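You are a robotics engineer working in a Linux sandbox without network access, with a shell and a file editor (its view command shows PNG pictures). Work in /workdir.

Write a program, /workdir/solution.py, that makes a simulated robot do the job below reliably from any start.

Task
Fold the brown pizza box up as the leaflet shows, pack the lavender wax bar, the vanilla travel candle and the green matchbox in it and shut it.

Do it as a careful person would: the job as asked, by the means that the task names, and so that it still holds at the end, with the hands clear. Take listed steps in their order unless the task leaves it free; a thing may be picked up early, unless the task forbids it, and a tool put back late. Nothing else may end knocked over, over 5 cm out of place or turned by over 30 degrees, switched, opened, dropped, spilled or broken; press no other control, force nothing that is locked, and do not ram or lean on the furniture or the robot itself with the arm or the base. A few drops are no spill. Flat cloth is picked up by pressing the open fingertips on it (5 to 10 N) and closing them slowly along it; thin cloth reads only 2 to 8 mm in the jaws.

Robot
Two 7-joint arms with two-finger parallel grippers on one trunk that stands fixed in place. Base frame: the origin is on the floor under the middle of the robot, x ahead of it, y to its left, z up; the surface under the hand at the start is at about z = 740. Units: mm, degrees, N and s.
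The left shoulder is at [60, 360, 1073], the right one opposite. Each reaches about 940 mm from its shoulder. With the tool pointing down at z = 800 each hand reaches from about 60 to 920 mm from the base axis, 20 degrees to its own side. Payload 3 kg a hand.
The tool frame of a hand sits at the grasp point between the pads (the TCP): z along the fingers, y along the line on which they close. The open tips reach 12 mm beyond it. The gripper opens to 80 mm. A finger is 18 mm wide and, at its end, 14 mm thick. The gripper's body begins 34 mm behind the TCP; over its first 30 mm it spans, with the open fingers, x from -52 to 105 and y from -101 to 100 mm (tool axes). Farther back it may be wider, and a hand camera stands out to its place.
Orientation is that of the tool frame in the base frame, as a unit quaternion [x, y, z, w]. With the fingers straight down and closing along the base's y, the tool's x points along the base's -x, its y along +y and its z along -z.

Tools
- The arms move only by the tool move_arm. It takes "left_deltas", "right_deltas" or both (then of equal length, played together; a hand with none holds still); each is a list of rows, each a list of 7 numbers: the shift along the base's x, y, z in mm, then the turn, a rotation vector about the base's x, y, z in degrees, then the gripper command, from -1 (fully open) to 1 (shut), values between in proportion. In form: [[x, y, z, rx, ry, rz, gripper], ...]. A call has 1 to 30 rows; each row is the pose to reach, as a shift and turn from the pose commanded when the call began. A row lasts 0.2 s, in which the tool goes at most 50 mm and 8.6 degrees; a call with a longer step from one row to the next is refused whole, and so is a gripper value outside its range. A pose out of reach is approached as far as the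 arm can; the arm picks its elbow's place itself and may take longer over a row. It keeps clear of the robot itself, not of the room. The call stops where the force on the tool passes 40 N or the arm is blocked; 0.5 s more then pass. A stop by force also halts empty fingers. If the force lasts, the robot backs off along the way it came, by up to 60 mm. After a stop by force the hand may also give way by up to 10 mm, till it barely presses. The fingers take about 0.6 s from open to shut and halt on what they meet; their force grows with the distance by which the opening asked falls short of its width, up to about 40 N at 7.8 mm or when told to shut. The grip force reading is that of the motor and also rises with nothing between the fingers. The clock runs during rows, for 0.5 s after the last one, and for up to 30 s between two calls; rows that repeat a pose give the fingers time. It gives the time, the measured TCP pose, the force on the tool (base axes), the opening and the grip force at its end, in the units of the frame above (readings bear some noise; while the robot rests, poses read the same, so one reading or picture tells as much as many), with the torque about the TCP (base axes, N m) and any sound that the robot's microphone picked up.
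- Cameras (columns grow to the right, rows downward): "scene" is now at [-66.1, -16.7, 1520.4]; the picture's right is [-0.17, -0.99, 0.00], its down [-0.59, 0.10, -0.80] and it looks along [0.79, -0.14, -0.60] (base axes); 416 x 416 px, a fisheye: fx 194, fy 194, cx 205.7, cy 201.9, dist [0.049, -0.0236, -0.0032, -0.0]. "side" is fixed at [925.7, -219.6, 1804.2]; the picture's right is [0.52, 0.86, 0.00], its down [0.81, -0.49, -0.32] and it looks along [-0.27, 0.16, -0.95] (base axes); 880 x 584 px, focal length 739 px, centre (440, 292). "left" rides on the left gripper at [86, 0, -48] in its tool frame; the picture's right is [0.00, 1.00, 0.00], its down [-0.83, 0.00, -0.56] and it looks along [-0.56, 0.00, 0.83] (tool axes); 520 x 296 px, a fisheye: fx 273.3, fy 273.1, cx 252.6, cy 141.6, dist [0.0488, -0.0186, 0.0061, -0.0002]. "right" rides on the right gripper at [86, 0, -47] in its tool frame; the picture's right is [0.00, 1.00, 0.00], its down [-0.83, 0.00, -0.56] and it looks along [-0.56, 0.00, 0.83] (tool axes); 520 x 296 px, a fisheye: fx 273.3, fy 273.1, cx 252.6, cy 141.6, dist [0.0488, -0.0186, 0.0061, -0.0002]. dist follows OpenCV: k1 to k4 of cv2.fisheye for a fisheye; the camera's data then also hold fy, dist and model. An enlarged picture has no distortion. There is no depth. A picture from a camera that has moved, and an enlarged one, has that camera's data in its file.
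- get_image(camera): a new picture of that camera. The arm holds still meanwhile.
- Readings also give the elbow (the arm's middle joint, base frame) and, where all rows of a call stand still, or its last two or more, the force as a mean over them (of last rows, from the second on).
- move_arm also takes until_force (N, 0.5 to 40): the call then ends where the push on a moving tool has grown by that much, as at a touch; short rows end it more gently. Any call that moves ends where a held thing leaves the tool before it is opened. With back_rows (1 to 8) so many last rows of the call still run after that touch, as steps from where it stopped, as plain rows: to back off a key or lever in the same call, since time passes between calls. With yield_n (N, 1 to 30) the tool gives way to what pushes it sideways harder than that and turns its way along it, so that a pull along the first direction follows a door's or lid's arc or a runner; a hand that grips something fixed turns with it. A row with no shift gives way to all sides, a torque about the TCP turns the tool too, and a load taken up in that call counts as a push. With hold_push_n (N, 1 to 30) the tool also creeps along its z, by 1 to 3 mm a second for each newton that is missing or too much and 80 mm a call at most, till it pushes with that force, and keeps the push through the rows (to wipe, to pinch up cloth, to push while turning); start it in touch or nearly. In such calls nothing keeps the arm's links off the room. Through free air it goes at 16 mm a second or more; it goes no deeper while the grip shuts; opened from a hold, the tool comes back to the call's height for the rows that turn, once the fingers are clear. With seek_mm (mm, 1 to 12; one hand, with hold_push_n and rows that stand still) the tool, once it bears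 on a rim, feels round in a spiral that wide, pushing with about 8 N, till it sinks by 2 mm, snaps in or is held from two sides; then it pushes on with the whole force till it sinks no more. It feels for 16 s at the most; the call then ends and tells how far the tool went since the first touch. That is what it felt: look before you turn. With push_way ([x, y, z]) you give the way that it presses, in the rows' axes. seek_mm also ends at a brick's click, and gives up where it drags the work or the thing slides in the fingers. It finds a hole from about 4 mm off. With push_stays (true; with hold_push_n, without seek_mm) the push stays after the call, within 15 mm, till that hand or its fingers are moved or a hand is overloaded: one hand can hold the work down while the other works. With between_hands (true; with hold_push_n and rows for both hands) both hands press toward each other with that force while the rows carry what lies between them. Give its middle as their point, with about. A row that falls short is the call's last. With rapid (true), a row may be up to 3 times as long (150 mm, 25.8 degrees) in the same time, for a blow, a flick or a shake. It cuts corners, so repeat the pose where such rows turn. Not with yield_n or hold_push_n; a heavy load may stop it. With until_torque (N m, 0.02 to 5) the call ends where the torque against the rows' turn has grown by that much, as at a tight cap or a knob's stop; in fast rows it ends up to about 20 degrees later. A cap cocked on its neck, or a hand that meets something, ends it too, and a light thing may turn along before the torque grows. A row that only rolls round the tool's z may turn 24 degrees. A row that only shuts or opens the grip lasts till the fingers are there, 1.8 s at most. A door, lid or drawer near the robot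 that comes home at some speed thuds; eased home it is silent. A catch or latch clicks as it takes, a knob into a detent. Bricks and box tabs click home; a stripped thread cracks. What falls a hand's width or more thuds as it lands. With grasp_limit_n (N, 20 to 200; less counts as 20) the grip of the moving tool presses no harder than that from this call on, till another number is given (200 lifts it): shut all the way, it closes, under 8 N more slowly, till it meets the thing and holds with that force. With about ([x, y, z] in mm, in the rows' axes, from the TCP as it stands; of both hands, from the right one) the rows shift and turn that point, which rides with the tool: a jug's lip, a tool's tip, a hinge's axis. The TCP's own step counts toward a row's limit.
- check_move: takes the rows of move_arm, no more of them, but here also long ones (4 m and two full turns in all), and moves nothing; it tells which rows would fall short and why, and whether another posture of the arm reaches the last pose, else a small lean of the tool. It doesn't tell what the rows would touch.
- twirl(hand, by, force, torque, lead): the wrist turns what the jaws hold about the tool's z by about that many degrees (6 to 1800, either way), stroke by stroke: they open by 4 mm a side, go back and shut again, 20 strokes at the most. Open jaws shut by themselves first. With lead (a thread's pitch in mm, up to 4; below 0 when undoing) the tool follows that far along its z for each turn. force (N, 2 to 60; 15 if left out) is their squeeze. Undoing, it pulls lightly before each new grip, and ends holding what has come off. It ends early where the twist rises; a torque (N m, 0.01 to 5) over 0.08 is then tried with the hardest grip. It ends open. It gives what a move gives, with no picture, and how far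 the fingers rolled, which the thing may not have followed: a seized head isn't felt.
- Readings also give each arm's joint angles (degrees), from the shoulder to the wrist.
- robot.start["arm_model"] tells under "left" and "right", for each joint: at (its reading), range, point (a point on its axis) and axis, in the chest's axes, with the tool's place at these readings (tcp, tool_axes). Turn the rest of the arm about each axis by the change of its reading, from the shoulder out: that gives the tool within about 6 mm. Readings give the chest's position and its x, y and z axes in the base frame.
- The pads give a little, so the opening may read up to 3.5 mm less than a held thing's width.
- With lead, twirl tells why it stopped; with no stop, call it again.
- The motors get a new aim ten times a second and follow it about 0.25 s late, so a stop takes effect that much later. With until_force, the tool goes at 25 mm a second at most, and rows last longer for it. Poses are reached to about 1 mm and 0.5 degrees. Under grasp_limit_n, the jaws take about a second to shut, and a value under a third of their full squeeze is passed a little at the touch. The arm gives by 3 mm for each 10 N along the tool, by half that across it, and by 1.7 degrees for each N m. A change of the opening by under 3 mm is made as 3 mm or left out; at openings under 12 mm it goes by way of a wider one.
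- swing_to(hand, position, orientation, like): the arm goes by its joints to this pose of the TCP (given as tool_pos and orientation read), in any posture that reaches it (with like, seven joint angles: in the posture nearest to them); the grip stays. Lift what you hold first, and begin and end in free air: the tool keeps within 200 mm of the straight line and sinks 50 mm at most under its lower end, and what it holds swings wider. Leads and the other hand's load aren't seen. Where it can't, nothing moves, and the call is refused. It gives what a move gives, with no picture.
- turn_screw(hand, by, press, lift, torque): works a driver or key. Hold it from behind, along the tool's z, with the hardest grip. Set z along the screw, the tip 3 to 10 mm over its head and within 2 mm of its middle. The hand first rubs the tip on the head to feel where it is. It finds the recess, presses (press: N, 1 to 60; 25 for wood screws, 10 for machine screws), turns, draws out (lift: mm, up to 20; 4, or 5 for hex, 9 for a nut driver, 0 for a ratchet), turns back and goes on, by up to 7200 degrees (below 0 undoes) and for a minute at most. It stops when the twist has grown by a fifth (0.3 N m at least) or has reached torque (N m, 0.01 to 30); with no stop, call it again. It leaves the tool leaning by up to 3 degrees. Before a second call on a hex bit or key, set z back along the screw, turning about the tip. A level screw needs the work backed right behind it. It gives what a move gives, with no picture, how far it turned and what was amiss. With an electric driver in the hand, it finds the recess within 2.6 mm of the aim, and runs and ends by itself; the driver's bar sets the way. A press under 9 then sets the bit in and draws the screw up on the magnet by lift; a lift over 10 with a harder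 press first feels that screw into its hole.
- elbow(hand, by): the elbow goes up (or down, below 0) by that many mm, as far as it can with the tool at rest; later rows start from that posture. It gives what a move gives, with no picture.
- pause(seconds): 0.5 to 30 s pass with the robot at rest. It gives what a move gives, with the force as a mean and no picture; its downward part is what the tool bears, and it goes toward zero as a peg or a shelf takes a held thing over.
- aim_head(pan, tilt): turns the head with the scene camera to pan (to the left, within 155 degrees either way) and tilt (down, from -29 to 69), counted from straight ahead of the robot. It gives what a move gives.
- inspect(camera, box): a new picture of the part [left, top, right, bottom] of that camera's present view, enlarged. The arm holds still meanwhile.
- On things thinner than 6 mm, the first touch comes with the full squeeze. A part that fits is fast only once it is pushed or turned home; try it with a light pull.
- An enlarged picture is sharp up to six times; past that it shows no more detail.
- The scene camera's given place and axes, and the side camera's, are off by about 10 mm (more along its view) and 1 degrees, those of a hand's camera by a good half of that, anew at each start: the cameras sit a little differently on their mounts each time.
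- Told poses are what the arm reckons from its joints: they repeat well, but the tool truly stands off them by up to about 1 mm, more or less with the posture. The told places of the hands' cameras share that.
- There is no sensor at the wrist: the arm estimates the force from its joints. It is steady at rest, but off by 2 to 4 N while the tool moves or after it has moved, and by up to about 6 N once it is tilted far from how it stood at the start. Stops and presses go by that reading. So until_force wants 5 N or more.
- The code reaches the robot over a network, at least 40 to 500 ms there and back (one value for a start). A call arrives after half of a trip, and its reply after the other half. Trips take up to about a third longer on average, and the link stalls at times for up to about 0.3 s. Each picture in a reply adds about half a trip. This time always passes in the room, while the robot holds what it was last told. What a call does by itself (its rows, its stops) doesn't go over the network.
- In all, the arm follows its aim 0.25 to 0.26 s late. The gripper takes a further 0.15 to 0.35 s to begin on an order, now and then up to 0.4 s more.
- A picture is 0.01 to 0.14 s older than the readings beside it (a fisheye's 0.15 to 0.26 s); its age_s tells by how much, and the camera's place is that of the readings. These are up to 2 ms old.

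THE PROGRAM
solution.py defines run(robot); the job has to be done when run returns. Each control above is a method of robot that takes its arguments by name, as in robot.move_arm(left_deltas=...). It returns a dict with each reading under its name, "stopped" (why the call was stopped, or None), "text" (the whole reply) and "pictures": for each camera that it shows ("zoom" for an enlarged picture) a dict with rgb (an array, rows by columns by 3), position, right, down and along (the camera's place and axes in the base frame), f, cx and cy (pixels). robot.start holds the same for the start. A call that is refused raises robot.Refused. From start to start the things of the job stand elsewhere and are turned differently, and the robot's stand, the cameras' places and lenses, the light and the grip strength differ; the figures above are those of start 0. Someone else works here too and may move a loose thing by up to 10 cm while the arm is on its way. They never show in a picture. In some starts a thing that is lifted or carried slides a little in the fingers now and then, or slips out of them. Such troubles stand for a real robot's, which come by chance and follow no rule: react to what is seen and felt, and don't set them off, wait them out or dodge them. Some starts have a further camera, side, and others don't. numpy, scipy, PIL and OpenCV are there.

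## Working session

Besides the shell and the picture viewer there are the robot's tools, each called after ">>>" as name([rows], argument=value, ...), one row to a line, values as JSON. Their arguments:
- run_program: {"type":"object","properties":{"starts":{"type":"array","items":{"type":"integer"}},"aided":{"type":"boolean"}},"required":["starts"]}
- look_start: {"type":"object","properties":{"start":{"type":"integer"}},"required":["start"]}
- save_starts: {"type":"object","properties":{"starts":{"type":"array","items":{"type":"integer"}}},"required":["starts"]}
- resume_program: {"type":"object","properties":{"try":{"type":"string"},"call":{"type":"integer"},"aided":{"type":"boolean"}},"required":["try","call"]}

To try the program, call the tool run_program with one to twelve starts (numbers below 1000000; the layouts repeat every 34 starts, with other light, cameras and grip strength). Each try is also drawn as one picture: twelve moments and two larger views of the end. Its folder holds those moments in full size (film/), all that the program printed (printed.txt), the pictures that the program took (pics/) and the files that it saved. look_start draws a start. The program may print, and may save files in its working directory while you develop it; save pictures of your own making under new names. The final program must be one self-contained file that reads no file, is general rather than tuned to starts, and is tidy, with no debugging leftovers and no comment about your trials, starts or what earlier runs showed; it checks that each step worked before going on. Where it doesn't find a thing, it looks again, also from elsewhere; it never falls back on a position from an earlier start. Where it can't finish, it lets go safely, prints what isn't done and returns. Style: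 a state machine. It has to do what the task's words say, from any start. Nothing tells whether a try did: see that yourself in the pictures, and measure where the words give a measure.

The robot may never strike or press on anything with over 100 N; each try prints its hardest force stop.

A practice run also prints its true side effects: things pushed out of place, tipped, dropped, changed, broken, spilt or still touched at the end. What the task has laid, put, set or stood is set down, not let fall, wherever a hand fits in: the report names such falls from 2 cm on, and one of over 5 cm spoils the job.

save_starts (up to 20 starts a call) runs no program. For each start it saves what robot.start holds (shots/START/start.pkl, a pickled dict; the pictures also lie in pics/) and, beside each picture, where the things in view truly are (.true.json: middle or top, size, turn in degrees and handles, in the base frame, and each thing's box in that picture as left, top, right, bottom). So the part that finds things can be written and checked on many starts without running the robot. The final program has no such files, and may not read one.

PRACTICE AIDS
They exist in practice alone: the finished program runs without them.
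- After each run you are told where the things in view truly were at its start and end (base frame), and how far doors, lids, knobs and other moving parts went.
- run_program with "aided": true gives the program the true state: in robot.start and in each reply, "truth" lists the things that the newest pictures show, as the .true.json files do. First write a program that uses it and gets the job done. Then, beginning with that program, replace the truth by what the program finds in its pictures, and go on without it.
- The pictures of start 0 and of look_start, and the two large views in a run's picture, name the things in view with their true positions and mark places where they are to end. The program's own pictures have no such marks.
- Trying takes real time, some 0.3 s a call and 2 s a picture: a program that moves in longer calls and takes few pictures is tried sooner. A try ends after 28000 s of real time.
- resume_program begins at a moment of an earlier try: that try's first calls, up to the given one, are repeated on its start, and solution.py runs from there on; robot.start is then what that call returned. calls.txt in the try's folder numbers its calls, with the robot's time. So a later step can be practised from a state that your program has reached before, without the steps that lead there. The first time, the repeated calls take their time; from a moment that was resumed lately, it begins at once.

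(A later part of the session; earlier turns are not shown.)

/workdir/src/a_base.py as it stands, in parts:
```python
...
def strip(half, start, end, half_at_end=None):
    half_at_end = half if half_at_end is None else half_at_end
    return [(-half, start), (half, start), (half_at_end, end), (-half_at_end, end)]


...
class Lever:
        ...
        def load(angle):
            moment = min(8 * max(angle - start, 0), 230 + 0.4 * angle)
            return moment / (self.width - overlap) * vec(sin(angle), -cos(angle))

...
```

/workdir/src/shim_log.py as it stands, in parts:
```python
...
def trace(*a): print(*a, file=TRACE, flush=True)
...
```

View /workdir/v/a.png

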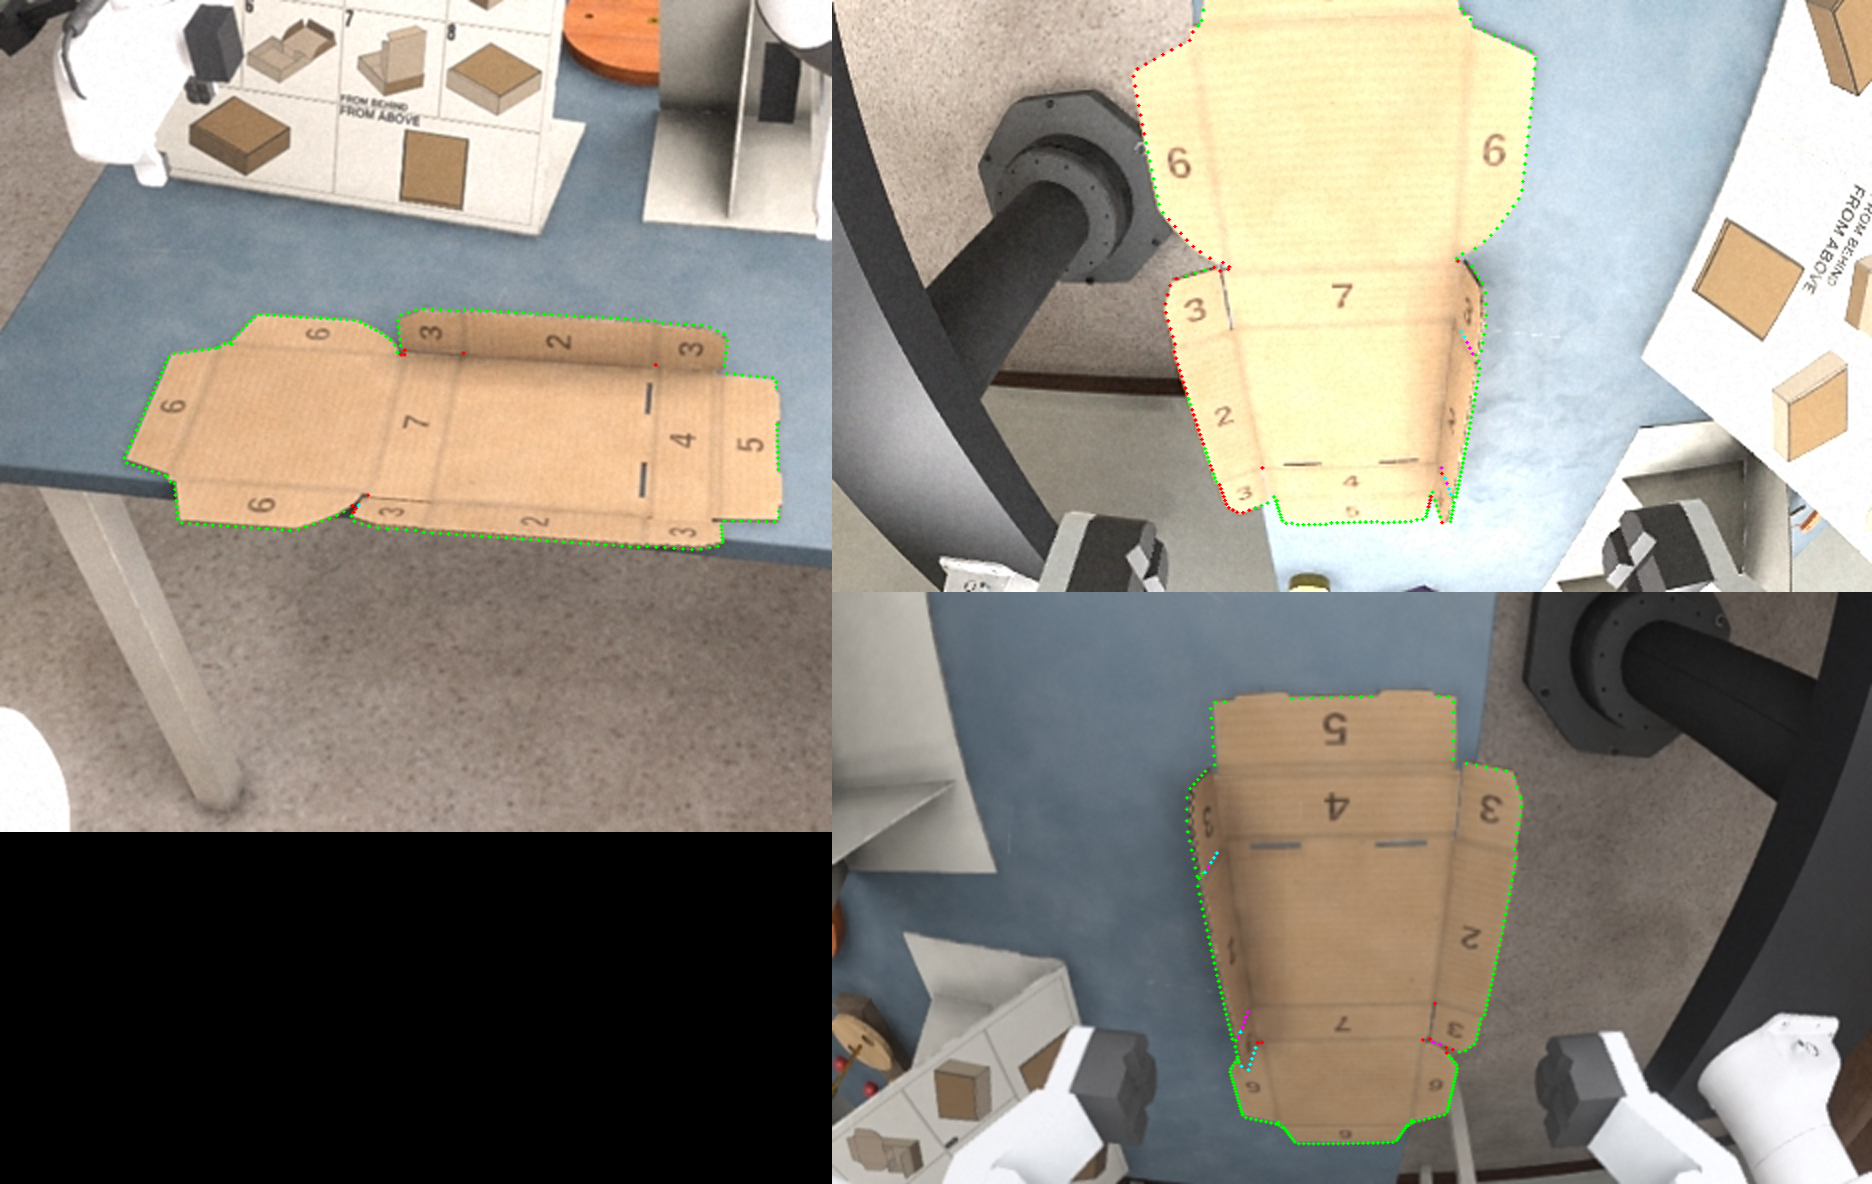

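```bash
cd /workdir; grep -h heard runs/0[5-7]*/trace.txt | awk '{$1="";$2="";print}' | sort | uniq -c; for r in runs/070*; do echo $r $(grep heard $r/trace.txt | tr '\n' ';'); done; python3 - <<'E'
import pickle,glob
for d in sorted(glob.glob('runs/06*/log.pkl')):
    try: L=pickle.load(open(d,'rb'))
    except Exception as e: continue
    h=[(e['n'],e['heard']) for e in L if e.get('heard')]
    print(d.split('/')[1],h)
E
```

```text
     24   click, click
runs/070_start0 heard 273 click, click;
runs/070_start10 heard 274 click, click;
runs/070_start11 heard 278 click, click;
runs/070_start12 heard 280 click, click;
runs/070_start13 heard 313 click, click;
runs/070_start15 heard 269 click, click;
runs/070_start17 heard 313 click, click;
runs/070_start6 heard 286 click, click;
runs/070_start7 heard 290 click, click;
runs/070_start8 heard 302 click, click;
060_start28 []
061_start1 []
061_start25 []
061_start30 [(300, 'click, click')]
061_start4 []
062_start28 []
062_start4 []
063_start4 []
064_start1 [(9, 'click, click')]
065_start14 [(283, 'click, click')]
065_start2 [(269, 'click, click')]
065_start20 [(278, 'click, click')]
065_start29 [(278, 'click, click')]
065_start5 [(281, 'click, click')]
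065_start9 [(272, 'click, click')]
066_start14 []
067_start1 [(291, 'click, click')]
067_start14 [(291, 'click, click')]
067_start16 [(297, 'click, click')]
067_start19 [(313, 'click, click')]
067_start23 [(276, 'click, click')]
067_start3 [(283, 'click, click')]
068_start23 []
069_start23 []
```

```bash
cd /workdir; cat runs/070_start0/printed.txt | tail -30
```

```text
folding the lid's wings up: the edge was not felt
The box is folded, packed and shut.
```

```bash
cd /workdir; cat tools_log.py; python3 tools_log.py 070:0 357 480 left,right,box,"far wing" | cut -c1-220
```

```text
import pickle, sys, glob, numpy as np
from scipy.spatial.transform import Rotation as Rot
# tools_log.py RUN a b [left,right,box,<panel or good>...]  tips in the true box frame of call a
d=sorted(glob.glob(f"runs/{int(sys.argv[1].split(':')[0]):03d}_start{sys.argv[1].split(':')[1] if ':' in sys.argv[1] else '*'}"))[0]
L=pickle.load(open(d+'/log.pkl','rb'))
a,b=int(sys.argv[2]),int(sys.argv[3]); hs=sys.argv[4].split(',') if len(sys.argv)>4 else ['left','right']
f=lambda v,n=1:','.join(f'{x:.{n}f}' for x in v)
L=[r for r in L if a<=r['n']<b]
t=L[0]['T'].get('box'); o=np.array([*t['centre'][:2],740.]) if t else np.array([0,0,740.]); B=Rot.from_euler('z',t['yaw'] if t else 0,degrees=True).as_matrix()
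for r in L:
    st=[x for x in r['stack'] if x[0] not in ('call','play','go','move','run','step','run0','shift','grip','stroke','wait')]
    s=f"{r['n']} {st[-1][0][:8]}:{st[-1][1]}"
    if r['call'] in ('get_image','inspect'): continue
    for h in hs:
        if h+'_tool_pos' in r:
            R=Rot.from_quat(r[h+'_orientation']).as_matrix(); p=(np.array(r[h+'_tool_pos'])+R[:,2]*12-o)@B
            s+=f" {h[0]} {f(p)} F {f(np.array(r[h+'_contact_force'])@B,0)} w{r[h+'_opening']:.0f}"
        elif h.endswith('_elbow'): s+=f" e {f(r[h],0)}"
        else:
            t=[v for k,v in r['T'].items() if k==h or (h in k and k.split()[0] in('lavender','vanilla','green'))]
            if t: s+=f" |{t[0]['now']:.0f}{'' if t[0]['n']==r['n'] else '?'}" if 'now' in t[0] else f" |{f((np.array(t[0]['centre'])-o)@B,0)} y{t[0].get('yaw'):.0f} t{t[0].get('tilt')}"
    print(s,(r.get('stopped') or '')[:12],r.get('heard') or '')
357 left_lev:991 l 125.2,365.3,109.7 F 0,-0,1 w0 r 3.9,-188.8,268.6 F 1,2,1 w80 |0,0,2 y0 t0 |0  
358 raise_el:289 l 125.2,364.8,110.1 F -1,-1,1 w0 r 3.7,-189.0,268.6 F 1,2,1 w80 |0,0,2 y0 t0 |0  
359 __init__:312 l 125.6,364.6,110.2 F -0,-1,0 w0 r 1.0,172.9,132.8 F -1,0,2 w0 |0,0,2 y0 t0 |0  
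360 spread_r:295 l 125.2,364.9,109.9 F -1,-1,-0 w0 r 0.1,173.3,132.2 F -1,0,1 w0 |0,0,2 y0 t0 |0  
361 __init__:314 l 124.8,365.0,110.2 F -0,-1,-0 w0 r -0.1,173.5,8.0 F -0,2,2 w0 |0,0,2 y0 t0 |0  
362 __init__:315 l 124.7,365.1,110.2 F -1,-0,-0 w0 r 0.6,173.3,5.0 F -2,-1,11 w0 |0,1,2 y0 t0 |0  
363 __init__:317 l 124.6,365.0,110.3 F -1,-0,-0 w0 r 0.6,173.3,4.9 F -3,-2,16 w0 |0,1,2 y0 t0 |0  
364 __init__:317 l 124.6,365.0,110.3 F -1,-0,-0 w0 r 0.6,173.2,4.8 F -2,-0,19 w0 |0,1,2 y0 t0 |0  
365 left_lev:994 l 124.7,303.6,100.7 F 1,0,0 w0 r 0.6,173.3,4.8 F -1,1,19 w0 |0,1,2 y0 t0 |0  
366 feel_tab:372 l 109.8,254.4,11.0 F -1,0,1 w0 r 0.6,173.3,4.8 F -2,-1,20 w0 |0,1,2 y0 t0 |0  
367 feel_tab:373 l 109.6,254.1,6.3 F -2,0,4 w0 r 0.6,173.3,4.8 F -1,-0,19 w0 |0,1,2 y0 t0 |0  
368 feel_tab:375 l 135.7,254.4,10.7 F -0,-0,-0 w0 r 0.6,173.3,4.8 F -2,-0,19 w0 |0,1,2 y0 t0 |0  
369 pry:390 l 135.7,254.8,3.4 F 0,0,2 w0 r 0.6,173.3,4.8 F -1,0,19 w0 |0,1,2 y0 t0 |0  
370 pry:398 l 129.1,254.9,4.6 F 4,-2,0 w0 r 0.6,173.3,4.8 F -2,-1,21 w0 |0,1,2 y0 t0 |1  
371 pry:398 l 128.7,254.9,5.0 F 7,4,-0 w0 r 0.6,173.3,4.6 F -11,-10,27 w0 |0,1,2 y0 t0 |1  
372 pry:398 l 128.8,255.1,4.9 F 11,7,0 w0 r 0.8,173.5,4.6 F -12,-10,24 w0 |0,1,2 y0 t0 |1  
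373 pry:398 l 128.7,255.0,4.7 F 12,9,0 w0 r 1.8,174.4,4.9 F -11,-8,21 w0 |0,1,2 y0 t0 |1  
374 pry:398 l 128.5,255.0,4.8 F 15,9,-0 w0 r 1.8,174.4,4.8 F -12,-9,23 w0 |0,1,2 y0 t0 |1  
375 pry:405 l 126.8,254.9,13.6 F 12,10,-2 w0 r 3.1,175.5,4.9 F -12,-8,21 w0 |0,1,2 y0 t0 |14  
376 pry:405 l 116.8,247.7,22.1 F 0,-1,-1 w0 r 5.8,177.2,4.7 F -5,-3,18 w0 |2,2,2 y0 t0 |0  
377 pry:408 l 141.3,254.2,11.7 F 0,-0,-0 w0 r 5.8,177.3,4.7 F -3,-2,20 w0 |2,2,2 y0 t0 |0  
378 pry:390 l 135.0,254.0,5.1 F 0,-0,-0 w0 r 5.8,177.3,4.7 F -3,-3,20 w0 |2,2,2 y0 t0 |0  
379 pry:398 l 131.2,255.2,6.5 F 7,1,-0 w0 r 5.7,177.3,4.7 F -3,-0,22 w0 |2,2,2 y0 t0 |1  
380 pry:398 l 128.8,253.5,6.1 F 3,1,2 w0 r 5.8,177.4,4.6 F -8,-8,24 w0 |3,3,2 y0 t0 |0  
381 pry:398 l 127.6,252.5,5.8 F 3,2,2 w0 r 5.8,177.5,4.7 F -7,-5,22 w0 |3,3,2 y0 t0 |0  
382 pry:398 l 125.3,251.0,5.5 F 3,2,4 w0 r 5.8,177.5,4.6 F -9,-8,23 w0 |3,3,2 y0 t0 |0  
383 pry:398 l 123.9,249.9,5.8 F 5,2,4 w0 r 5.9,177.6,4.7 F -9,-6,21 w0 |3,3,2 y0 t0 |-0  
384 pry:398 l 122.4,249.2,5.7 F 4,4,5 w0 r 5.9,177.6,4.7 F -9,-6,22 w0 |3,3,2 y0 t0 |-0  
385 pry:398 l 121.6,248.5,5.6 F 6,2,7 w0 r 5.9,177.6,4.6 F -9,-8,23 w0 |3,3,2 y0 t0 |-0  
386 pry:398 l 121.3,245.5,5.3 F 6,0,8 w0 r 6.0,177.6,4.7 F -8,-5,20 w0 |3,3,2 y0 t0 |-0  
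387 pry:398 l 121.3,243.0,5.5 F 7,0,8 w0 r 5.9,177.6,4.6 F -9,-8,23 w0 |3,3,2 y0 t0 |-0  
388 pry:398 l 121.1,241.7,5.7 F 10,1,5 w0 r 6.1,177.9,5.0 F -9,-6,22 w0 |3,3,2 y0 t0 |-0  
389 clear_ha:917 l 116.0,254.6,219.0 F -0,1,0 w0 r 6.9,168.2,217.8 F 1,2,-0 w0 |4,2,1 y0 t0 |0  
390 raise_el:289 l 116.2,254.3,219.0 F -0,0,1 w0 r 7.1,168.5,218.3 F 1,2,0 w0 |4,2,1 y0 t0 |0  
391 raise_el:289 l 116.1,254.3,219.0 F -0,-1,-1 w0 r 7.0,168.8,218.6 F 0,3,1 w0 |4,2,1 y0 t0 |0  
392 clear_ha:920 l 0.2,251.0,267.9 F -1,0,0 w80 r 1.0,-189.7,268.4 F -2,1,2 w80 |4,2,1 y0 t0 |0  
396 left_lev:991 l 128.0,366.3,111.2 F 0,-0,0 w0 r 0.9,-190.0,268.4 F -2,1,2 w80 |4,2,1 y0 t0 |0  
397 raise_el:289 l 127.5,366.6,110.2 F -0,-0,-1 w0 r 1.1,-189.5,268.4 F -2,2,1 w80 |4,2,1 y0 t0 |0  
398 __init__:312 l 127.4,366.5,110.3 F -1,-1,-0 w0 r 3.8,174.5,131.9 F 0,1,1 w0 |4,2,1 y0 t0 |0  
399 spread_r:295 l 127.7,366.5,110.2 F 0,-1,0 w0 r 3.8,174.4,132.3 F 1,1,1 w0 |4,2,1 y0 t0 |0  
400 __init__:314 l 127.5,366.6,110.4 F -0,-1,0 w0 r 3.7,174.6,8.8 F -0,2,2 w0 |4,2,1 y0 t0 |0  
401 __init__:315 l 127.4,366.6,110.4 F -0,-1,0 w0 r 4.5,174.9,5.1 F -2,-1,10 w0 |4,2,1 y0 t0 |0  
402 __init__:317 l 127.3,366.6,110.5 F -0,-1,0 w0 r 4.5,174.9,5.0 F -4,-1,17 w0 |4,2,2 y0 t0 |0  
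403 __init__:317 l 127.3,366.5,110.5 F -0,-1,0 w0 r 4.5,174.9,5.0 F -2,-1,19 w0 |4,2,2 y0 t0 |0  
404 left_lev:994 l 127.6,304.6,100.7 F -1,0,0 w0 r 4.5,174.9,5.0 F -2,-0,18 w0 |4,2,2 y0 t0 |0  
405 feel_tab:372 l 112.4,255.4,11.0 F -0,-0,0 w0 r 4.5,174.9,5.0 F -2,-1,19 w0 |4,2,2 y0 t0 |0  
406 feel_tab:373 l 112.3,255.6,6.2 F -3,-2,5 w0 r 4.5,174.9,5.0 F -2,-0,18 w0 |4,2,2 y0 t0 |-0  
407 feel_tab:375 l 139.5,256.4,11.3 F -0,-1,0 w0 r 4.6,174.9,5.0 F -2,-0,18 w0 |4,2,2 y0 t0 |0  
408 pry:390 l 138.8,255.9,3.9 F 0,1,-0 w0 r 4.6,174.9,5.0 F -2,-0,18 w0 |4,2,2 y0 t0 |0  
409 pry:398 l 132.2,256.2,4.8 F 2,-1,-0 w0 r 4.6,174.9,4.9 F -3,-2,22 w0 |4,2,2 y0 t0 |0  
410 pry:398 l 131.3,256.8,4.4 F 7,0,0 w0 r 4.3,175.0,4.9 F -1,-1,22 w0 |4,2,2 y1 t0 |0  
411 pry:398 l 130.6,257.3,4.7 F 11,6,0 w0 r 4.1,175.3,4.5 F -13,-11,27 w0 |5,2,2 y1 t0 |1  
412 pry:398 l 130.5,257.2,4.6 F 13,8,1 w0 r 4.2,175.4,4.5 F -12,-11,24 w0 |5,2,2 y1 t0 |0  
413 pry:398 l 130.5,257.2,4.6 F 13,10,1 w0 r 4.2,175.4,4.5 F -12,-9,23 w0 |5,2,2 y1 t0 |0  
414 pry:398 l 130.5,257.2,4.3 F 12,10,2 w0 r 4.5,175.6,4.6 F -12,-8,21 w0 |5,2,2 y1 t0 |0  
415 pry:398 l 130.3,257.1,4.3 F 14,10,3 w0 r 5.4,176.4,4.7 F -13,-9,23 w0 |5,2,2 y1 t0 |0  
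416 pry:405 l 128.7,257.4,13.2 F 16,11,-2 w0 r 5.9,176.8,4.6 F -13,-9,22 w0 |5,2,2 y1 t0 |13  
417 pry:405 l 119.1,250.8,20.6 F -0,-1,1 w0 r 7.9,178.1,4.5 F -6,-4,18 w0 |7,4,2 y1 t0 |1  
418 pry:408 l 144.0,256.4,11.1 F -1,1,-0 w0 r 7.9,178.1,4.5 F -2,-2,20 w0 |7,4,2 y1 t0 |1  
419 pry:390 l 137.7,256.2,4.7 F 0,-0,0 w0 r 7.9,178.1,4.5 F -2,-2,20 w0 |7,4,2 y1 t0 |1  
420 pry:398 l 133.1,256.5,6.2 F 3,-0,0 w0 r 7.9,178.1,4.5 F -2,-2,20 w0 |7,4,2 y1 t0 |2  
421 pry:398 l 132.8,256.5,6.3 F 6,3,-0 w0 r 7.9,178.2,4.4 F -10,-6,24 w0 |7,4,1 y1 t0 |2  
422 pry:398 l 132.3,256.7,6.5 F 10,4,-0 w0 r 7.9,178.1,4.3 F -10,-9,24 w0 |7,4,2 y1 t0 |2  
423 pry:405 l 131.4,256.7,12.6 F 9,6,-2 w0 r 7.9,178.2,4.4 F -9,-6,23 w0 |7,4,2 y1 t0 |11  
424 pry:405 l 123.8,251.7,19.6 F 0,0,-1 w0 r 8.3,178.5,4.5 F -5,-3,20 w0 |7,4,2 y1 t0 |1  
425 pry:405 l 116.8,250.1,26.0 F 1,-1,0 w0 r 9.3,179.3,4.8 F -7,-4,22 w0 |8,5,2 y1 t0 |1  
426 pry:405 l 108.2,247.8,31.5 F -1,0,0 w0 r 9.7,179.6,4.8 F -7,-4,22 w0 |9,5,2 y1 t0 |1  
427 pry:408 l 144.3,256.2,12.6 F -0,-1,0 w0 r 9.8,179.6,4.8 F -1,1,20 w0 |9,5,2 y1 t0 |1  
428 leave_le:999 l 144.0,255.7,72.3 F -0,0,-2 w0 r 9.8,179.6,4.8 F -0,1,19 w0 |9,5,2 y1 t0 |1  
429 leave_le:1000 l 144.3,376.0,113.0 F -1,0,1 w0 r 9.8,179.6,4.8 F -0,1,20 w0 |9,5,2 y1 t0 |1  
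430 leave_le:1001 l 144.3,375.9,113.0 F -0,1,0 w0 r 8.2,178.5,5.2 F 0,2,4 w0 |8,4,1 y1 t0 |1  
431 clear_ha:917 l 144.7,390.7,218.6 F -1,0,0 w0 r 8.6,169.2,218.6 F 1,1,2 w0 |8,4,2 y1 t0 |1  
432 raise_el:289 l 144.5,390.6,218.7 F -1,-0,0 w0 r 8.5,169.5,218.5 F 1,1,2 w0 |8,4,2 y1 t0 |1  
433 raise_el:289 l 144.4,390.8,218.7 F -1,-0,-0 w0 r 7.9,170.0,218.2 F 2,0,2 w0 |8,4,2 y1 t0 |1  
434 clear_ha:920 l 5.2,251.4,268.5 F -1,0,1 w80 r 5.0,-189.0,267.7 F -1,2,2 w80 |8,4,2 y1 t0 |1  
438 left_lev:991 l 128.6,369.3,110.8 F 0,0,-1 w0 r 5.2,-188.3,267.6 F -0,1,2 w80 |8,4,2 y1 t0 |1  
439 raise_el:289 l 128.5,369.3,110.8 F 0,0,-1 w0 r 5.2,-188.3,267.6 F -0,1,2 w80 |8,4,2 y1 t0 |1  
440 __init__:312 l 128.3,369.3,111.1 F -2,0,-0 w0 r 5.5,177.1,132.3 F -0,1,1 w0 |8,4,2 y1 t0 |1  
441 spread_r:295 l 128.5,369.3,111.1 F -0,-1,1 w0 r 5.8,176.6,131.9 F -0,2,2 w0 |8,4,2 y1 t0 |1  
442 __init__:314 l 128.3,369.4,111.1 F -0,0,1 w0 r 5.9,176.9,8.8 F 0,1,2 w0 |8,4,2 y1 t0 |1  
443 __init__:315 l 128.2,369.4,111.2 F -0,0,1 w0 r 6.3,177.6,5.0 F -3,1,11 w0 |8,4,1 y1 t0 |1  
444 __init__:317 l 128.1,369.3,111.3 F -0,0,1 w0 r 6.3,177.7,4.9 F -4,-4,18 w0 |8,4,1 y1 t0 |1  
445 __init__:317 l 128.2,369.3,111.2 F -0,0,1 w0 r 6.4,177.8,4.9 F 2,3,18 w0 |8,4,2 y1 t0 |1  
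446 left_lev:994 l 129.5,309.0,100.3 F -1,-1,0 w0 r 6.3,177.8,4.9 F 1,2,18 w0 |8,4,2 y1 t0 |1  
447 feel_tab:372 l 114.3,259.5,10.9 F 0,-0,-0 w0 r 6.3,177.8,4.9 F 1,3,18 w0 |8,4,2 y1 t0 |1  
448 feel_tab:373 l 113.8,259.3,6.1 F -1,-0,4 w0 r 6.3,177.8,4.9 F 2,3,17 w0 |8,4,2 y1 t0 |0  
449 feel_tab:375 l 141.3,259.8,11.0 F -1,-0,-0 w0 r 6.3,177.8,4.9 F 1,2,18 w0 |8,4,2 y1 t0 |1  
450 pry:390 l 140.8,259.7,3.8 F -0,-1,-0 w0 r 6.3,177.8,4.9 F 1,2,18 w0 |8,4,2 y1 t0 |1  
451 pry:398 l 134.1,260.5,4.2 F 2,0,1 w0 r 6.3,177.7,4.8 F -2,-2,20 w0 |8,4,2 y1 t0 |1  
452 pry:398 l 133.0,260.9,4.5 F 8,1,1 w0 r 6.1,178.0,4.8 F -6,-4,24 w0 |8,5,2 y1 t0 |2  
453 pry:398 l 132.6,261.3,5.2 F 12,8,1 w0 r 6.5,178.4,4.7 F -13,-11,25 w0 |8,5,2 y1 t0 |3  
454 pry:398 l 132.5,261.3,4.2 F 11,9,1 w0 r 6.5,178.4,4.8 F -10,-8,22 w0 |8,5,2 y1 t0 |1  
455 pry:398 l 132.2,261.4,4.6 F 14,9,1 w0 r 7.7,179.5,4.6 F -11,-9,23 w0 |8,5,2 y1 t0 |2  
456 pry:405 l 129.7,261.2,12.6 F 11,11,-3 w0 r 7.7,179.5,4.6 F -12,-9,22 w0 |8,5,2 y1 t0 |14  
457 pry:405 l 125.1,260.8,24.6 F 11,8,1 w0 r 8.1,179.9,4.5 F -12,-9,23 w0 |8,5,2 y1 t0 |33  
458 pry:408 l 145.9,259.7,11.0 F -1,-1,-0 w0 r 8.5,180.2,5.1 F 0,4,16 w0 |9,5,2 y1 t0 |13  
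459 pry:390 l 140.1,260.0,4.7 F 0,-0,-1 w0 r 8.5,180.2,5.1 F 0,4,16 w0 |9,5,2 y1 t0 |13  
460 pry:398 l 133.2,260.2,4.9 F -1,1,1 w0 r 8.5,180.1,4.9 F -2,-2,21 w0 |9,5,1 y1 t0 |13  
461 pry:398 l 131.7,259.9,6.0 F 5,2,1 w0 r 8.5,180.1,4.9 F -2,-2,21 w0 |9,5,1 y1 t0 |14  
462 pry:398 l 131.0,259.8,6.3 F 7,3,2 w0 r 8.4,180.2,4.8 F -10,-9,26 w0 |9,5,2 y1 t0 |15  
463 pry:398 l 131.1,260.0,5.6 F 8,6,2 w0 r 8.4,180.2,4.9 F -6,-4,21 w0 |9,5,2 y1 t0 |14  
464 pry:398 l 131.1,260.0,5.6 F 8,6,2 w0 r 8.5,180.3,4.9 F -8,-5,22 w0 |9,5,2 y1 t0 |14  
465 pry:398 l 131.1,259.9,4.7 F 8,7,3 w0 r 8.5,180.3,4.9 F -9,-8,22 w0 |9,5,2 y1 t0 |12  
466 pry:405 l 128.6,259.7,12.9 F 9,7,-1 w0 r 8.5,180.3,4.9 F -9,-8,22 w0 |9,5,2 y1 t0 |25  
467 pry:405 l 124.8,259.7,19.7 F 9,7,1 w0 r 8.5,180.3,4.9 F -8,-5,22 w0 |9,5,2 y1 t0 |37  
468 pry:405 l 119.4,259.5,26.5 F 5,4,-2 w0 r 8.5,180.4,4.9 F -11,-9,23 w0 |9,5,2 y1 t0 |50  
469 pry:405 l 110.8,258.2,32.1 F 5,6,1 w0 r 8.5,180.4,4.9 F -8,-5,22 w0 |9,5,2 y1 t0 |65  
470 pry:408 l 146.2,260.3,12.8 F -0,0,-1 w0 r 8.6,180.4,5.0 F -1,0,19 w0 |9,5,2 y1 t0 |31  
471 leave_le:999 l 145.9,260.0,73.3 F 0,0,-1 w0 r 8.6,180.4,5.0 F -1,0,19 w0 |9,5,2 y1 t0 |31  
472 leave_le:1000 l 145.7,380.0,112.6 F -1,0,-0 w0 r 8.6,180.4,5.0 F -0,3,18 w0 |9,5,2 y1 t0 |31  
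473 leave_le:1001 l 145.7,380.0,112.8 F -1,-0,0 w0 r 6.5,178.2,5.2 F 0,3,3 w0 |8,4,1 y1 t0 |31  
474 clear_ha:917 l 145.7,393.9,219.2 F 0,1,-1 w0 r 6.8,169.1,219.0 F 1,2,1 w0 |8,3,2 y1 t0 |31  
475 raise_el:289 l 145.8,394.0,219.1 F 0,1,-1 w0 r 6.7,169.2,218.6 F 1,1,1 w0 |8,3,2 y1 t0 |31  
476 raise_el:289 l 145.7,394.1,219.0 F -0,0,-0 w0 r 6.6,169.5,218.6 F 0,1,2 w0 |8,3,2 y1 t0 |31  
477 clear_ha:920 l 8.1,254.1,268.4 F -1,0,1 w80 r 8.9,-185.6,268.1 F 0,1,0 w80 |8,3,2 y1 t0 |31  
```

```bash
cd /workdir; for r in runs/06[579]_start* runs/070_start*; do [ -f $r/trace.txt ] && echo $(basename $r) $(grep -E ' (seen)' $r/trace.txt | awk '{print $2}' | uniq -c | awk '{printf "%s:%s ", substr($2,1,7), $1}') stops:$(grep STOP $r/trace.txt | grep -v 'left the tool' | wc -l); done; python3 - <<'E'
import pickle,numpy as np
from scipy.spatial.transform import Rotation as Rot
import glob
# every stop that is not a slip
for d in sorted(glob.glob('runs/070_start*')):
    for l in open(d+'/trace.txt'):
        if 'STOP' in l and 'left the tool' not in l: print(d[-8:], l.strip()[:200])
E
```

```text
065_start14 SURVEY:1 PLACE:2 CALIBRA:1 RAISE_S:2 BEND_SI:2 EARS:4 RAISE_F:1 LOCK_FR:1 SHIFT:1 WINGS:9 FLAP:2 BACK_WA:2 stops:18
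065_start2 SURVEY:1 PLACE:2 CALIBRA:1 RAISE_S:2 BEND_SI:2 EARS:4 RAISE_F:1 LOCK_FR:1 SHIFT:1 WINGS:4 FLAP:2 BACK_WA:1 PACK:4 SHUT_LI:1 stops:1
065_start20 SURVEY:1 PLACE:2 CALIBRA:1 RAISE_S:2 BEND_SI:2 EARS:4 RAISE_F:1 LOCK_FR:1 SHIFT:1 WINGS:4 FLAP:2 BACK_WA:3 stops:2
065_start29 SURVEY:1 PLACE:2 CALIBRA:1 RAISE_S:2 BEND_SI:2 EARS:4 RAISE_F:1 LOCK_FR:1 SHIFT:1 WINGS:4 FLAP:2 BACK_WA:1 PACK:4 SHUT_LI:1 stops:1
065_start5 SURVEY:1 PLACE:2 CALIBRA:1 RAISE_S:2 BEND_SI:2 EARS:4 RAISE_F:1 LOCK_FR:1 SHIFT:1 WINGS:4 FLAP:2 BACK_WA:1 PACK:4 SHUT_LI:1 stops:1
065_start9 SURVEY:1 PLACE:2 CALIBRA:1 RAISE_S:2 BEND_SI:2 EARS:4 RAISE_F:1 LOCK_FR:1 SHIFT:1 WINGS:4 FLAP:2 BACK_WA:3 stops:2
067_start1 SURVEY:1 PLACE:2 CALIBRA:1 RAISE_S:2 BEND_SI:2 EARS:4 RAISE_F:1 LOCK_FR:1 SHIFT:1 WINGS:4 FLAP:2 BACK_WA:5 stops:0
067_start14 SURVEY:1 PLACE:2 CALIBRA:1 RAISE_S:2 BEND_SI:2 EARS:4 RAISE_F:1 LOCK_FR:1 SHIFT:1 WINGS:4 FLAP:2 BACK_WA:2 stops:11
067_start16 SURVEY:1 PLACE:3 CALIBRA:1 RAISE_S:2 BEND_SI:2 EARS:4 RAISE_F:1 LOCK_FR:1 SHIFT:1 WINGS:6 FLAP:2 BACK_WA:2 PACK:4 SHUT_LI:1 stops:2
067_start19 SURVEY:1 PLACE:2 CALIBRA:1 RAISE_S:2 BEND_SI:2 EARS:4 RAISE_F:1 LOCK_FR:2 SHIFT:1 WINGS:4 FLAP:2 BACK_WA:2 PACK:4 SHUT_LI:1 stops:0
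067_start23 SURVEY:1 PLACE:2 CALIBRA:1 RAISE_S:2 BEND_SI:2 EARS:4 RAISE_F:1 LOCK_FR:1 SHIFT:1 WINGS:4 FLAP:2 BACK_WA:2 stops:10
067_start3 SURVEY:1 PLACE:2 CALIBRA:1 RAISE_S:2 BEND_SI:2 EARS:4 RAISE_F:1 LOCK_FR:1 SHIFT:1 WINGS:4 FLAP:2 BACK_WA:2 stops:11
069_start23 BACK_WA:2 PACK:4 SHUT_LI:1 stops:0
070_start0 SURVEY:1 PLACE:2 CALIBRA:1 RAISE_S:2 BEND_SI:2 EARS:4 RAISE_F:1 LOCK_FR:1 SHIFT:1 WINGS:6 FLAP:2 BACK_WA:2 PACK:3 SHUT_LI:1 stops:0
070_start10 SURVEY:1 PLACE:2 CALIBRA:1 RAISE_S:2 BEND_SI:2 EARS:4 RAISE_F:1 LOCK_FR:4 stops:0
070_start11 SURVEY:1 PLACE:2 CALIBRA:1 RAISE_S:2 BEND_SI:2 EARS:4 RAISE_F:1 LOCK_FR:4 stops:1
070_start12 SURVEY:1 PLACE:2 CALIBRA:1 RAISE_S:2 BEND_SI:2 EARS:4 RAISE_F:1 LOCK_FR:1 SHIFT:1 WINGS:5 FLAP:2 BACK_WA:2 PACK:3 SHUT_LI:1 stops:0
070_start13 SURVEY:1 PLACE:2 CALIBRA:1 RAISE_S:2 BEND_SI:2 EARS:4 RAISE_F:2 LOCK_FR:4 stops:1
070_start15 SURVEY:1 PLACE:2 CALIBRA:1 RAISE_S:2 BEND_SI:2 EARS:4 RAISE_F:1 LOCK_FR:4 stops:0
070_start17 SURVEY:1 PLACE:3 CALIBRA:3 RAISE_S:2 BEND_SI:2 EARS:4 RAISE_F:1 LOCK_FR:4 stops:2
070_start6 SURVEY:1 PLACE:2 CALIBRA:1 RAISE_S:2 BEND_SI:2 EARS:4 RAISE_F:1 LOCK_FR:4 stops:0
070_start7 SURVEY:1 PLACE:3 CALIBRA:1 RAISE_S:2 BEND_SI:2 EARS:4 RAISE_F:1 LOCK_FR:1 SHIFT:1 WINGS:5 FLAP:2 BACK_WA:2 PACK:3 SHUT_LI:1 stops:0
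070_start8 SURVEY:1 PLACE:2 CALIBRA:1 RAISE_S:2 BEND_SI:2 EARS:4 RAISE_F:2 LOCK_FR:4 stops:0
_start11 STOP 295 [('lock_front', 1148)] stopped in row 14 (right hand): the force on the tool passed its limit at 40 N (the readings are from after the stop); the commanded pose is now the m
_start13 STOP 361 [('lock_front', 1148)] stopped in row 14 (right hand): the force on the tool passed its limit at 41 N (the readings are from after the stop); the commanded pose is now the m
_start17 STOP 361 [('lock_front', 1148)] stopped in row 14 (right hand): the force on the tool passed its limit at 40 N (the readings are from after the stop); the commanded pose is now the m
_start17 STOP 372 [('lock_front', 1148)] stopped in row 14 (right hand): the force on the tool passed its limit at 40 N (the readings are from after the stop); the commanded pose is now the m
```

```bash
cd /workdir; grep -n RAISE_FRONT runs/070_start8/trace.txt; grep -n "EARS seen" runs/070_start8/trace.txt | tail -1; python3 tools_log.py 070:8 232 262 right,box,"front wall","inner wall" | cut -c1-220
```

```text
26:252 RAISE_FRONT seen 543.1 141.3 1.8 | 78 82 89 90 88 87 0 -0 -1 -0 1 -1 1 -1 1.0s (np.float64(0.9430656186637768), [])
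28:279 RAISE_FRONT seen 543.8 141.6 1.9 | 78 82 88 90 88 86 11 1 1 -0 1 -2 0 -0 0.8s (np.float64(0.9440725183596625), [])
24:228 EARS seen 541.3 130.8 0.9 | 77 83 90 90 88 86 1 -1 -1 0 0 -2 1 -1 0.7s (np.float64(0.9466596618355866), [])
232 feel_tab:373 r -45.6,-184.3,3.0 F -1,-1,8 w0 |0,0,2 y1 t0 |-0 |0  
233 feel_tab:375 r -45.9,-211.2,7.3 F 2,-1,-1 w0 |0,0,1 y1 t0 |0 |0  
234 pry:390 r -45.5,-209.8,0.4 F 1,1,-1 w0 |0,0,2 y1 t0 |0 |0  
235 pry:398 r -45.9,-203.6,0.3 F 2,-1,-1 w0 |0,0,2 y1 t0 |0 |0  
236 pry:398 r -45.8,-202.1,0.4 F 3,-6,-0 w0 |0,1,2 y1 t0 |0 |0  
237 pry:398 r -45.1,-201.8,0.3 F 2,-6,1 w0 |0,2,2 y1 t0 |0 |0  
238 pry:398 r -44.3,-201.0,0.3 F 2,-6,1 w0 |0,3,2 y1 t0 |0 |0  
239 pry:398 r -42.6,-200.1,0.2 F 1,-6,-2 w0 |1,4,2 y2 t0 |0 |0  
240 pry:398 r -42.6,-199.8,0.2 F 0,-8,-1 w0 |1,4,2 y2 t0 |0 |0  
241 pry:398 r -42.1,-199.3,0.6 F 0,-8,-1 w0 |1,4,2 y2 t0 |0 |0  
242 pry:398 r -42.0,-199.3,0.6 F 0,-8,-1 w0 |1,4,2 y2 t0 |0 |0  
243 pry:398 r -41.2,-198.8,0.8 F 2,-8,-2 w0 |1,5,2 y2 t0 |1 |0  
244 pry:398 r -41.1,-198.7,0.3 F 2,-7,-2 w0 |1,5,2 y2 t0 |0 |0  
245 clear_ha:913 r -41.2,-194.9,0.8 F 2,2,-0 w0 |1,10,2 y2 t0 |0 |0  
246 clear_ha:917 r -41.4,-194.6,218.2 F 2,0,-3 w0 |1,10,2 y2 t0 |0 |0  
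247 raise_el:289 r -41.4,-194.7,218.0 F 2,-0,-2 w0 |1,10,2 y2 t0 |0 |0  
248 raise_el:289 r -41.4,-194.7,218.0 F 2,-0,-2 w0 |1,10,2 y2 t0 |0 |0  
249 clear_ha:920 r -3.6,-191.2,268.4 F 2,0,-1 w80 |1,10,2 y2 t0 |0 |0  
253 pinch_si:936 r -3.9,-191.0,268.6 F 2,0,0 w80 |1,10,2 y2 t0 |0 |0?  
254 pinch_si:939 r -3.6,-191.1,268.4 F 2,-1,0 w80 |2,10,2 y2 t0 |-0 |0?  
255 feel_tab:372 r -40.8,-174.2,7.8 F 1,1,1 w0 |2,10,1 y2 t0 |0 |0  
256 feel_tab:373 r -40.9,-175.0,3.1 F 0,-0,6 w0 |2,10,2 y2 t0 |-0 |0  
257 feel_tab:375 r -40.6,-202.0,7.6 F 1,0,-2 w0 |2,10,2 y2 t0 |0 |0  
258 pry:390 r -40.5,-200.7,0.5 F 2,0,0 w0 |2,10,1 y2 t0 |0 |0  
259 pry:398 r -40.0,-194.1,0.4 F 2,-1,-1 w0 |2,10,1 y2 t0 |0 |0  
260 pry:398 r -39.9,-192.5,0.4 F 3,-4,0 w0 |2,12,1 y2 t0 |0 |0  
261 pry:398 r -39.0,-191.6,0.5 F 2,-6,-1 w0 |2,13,2 y2 t0 |0 |0  
```

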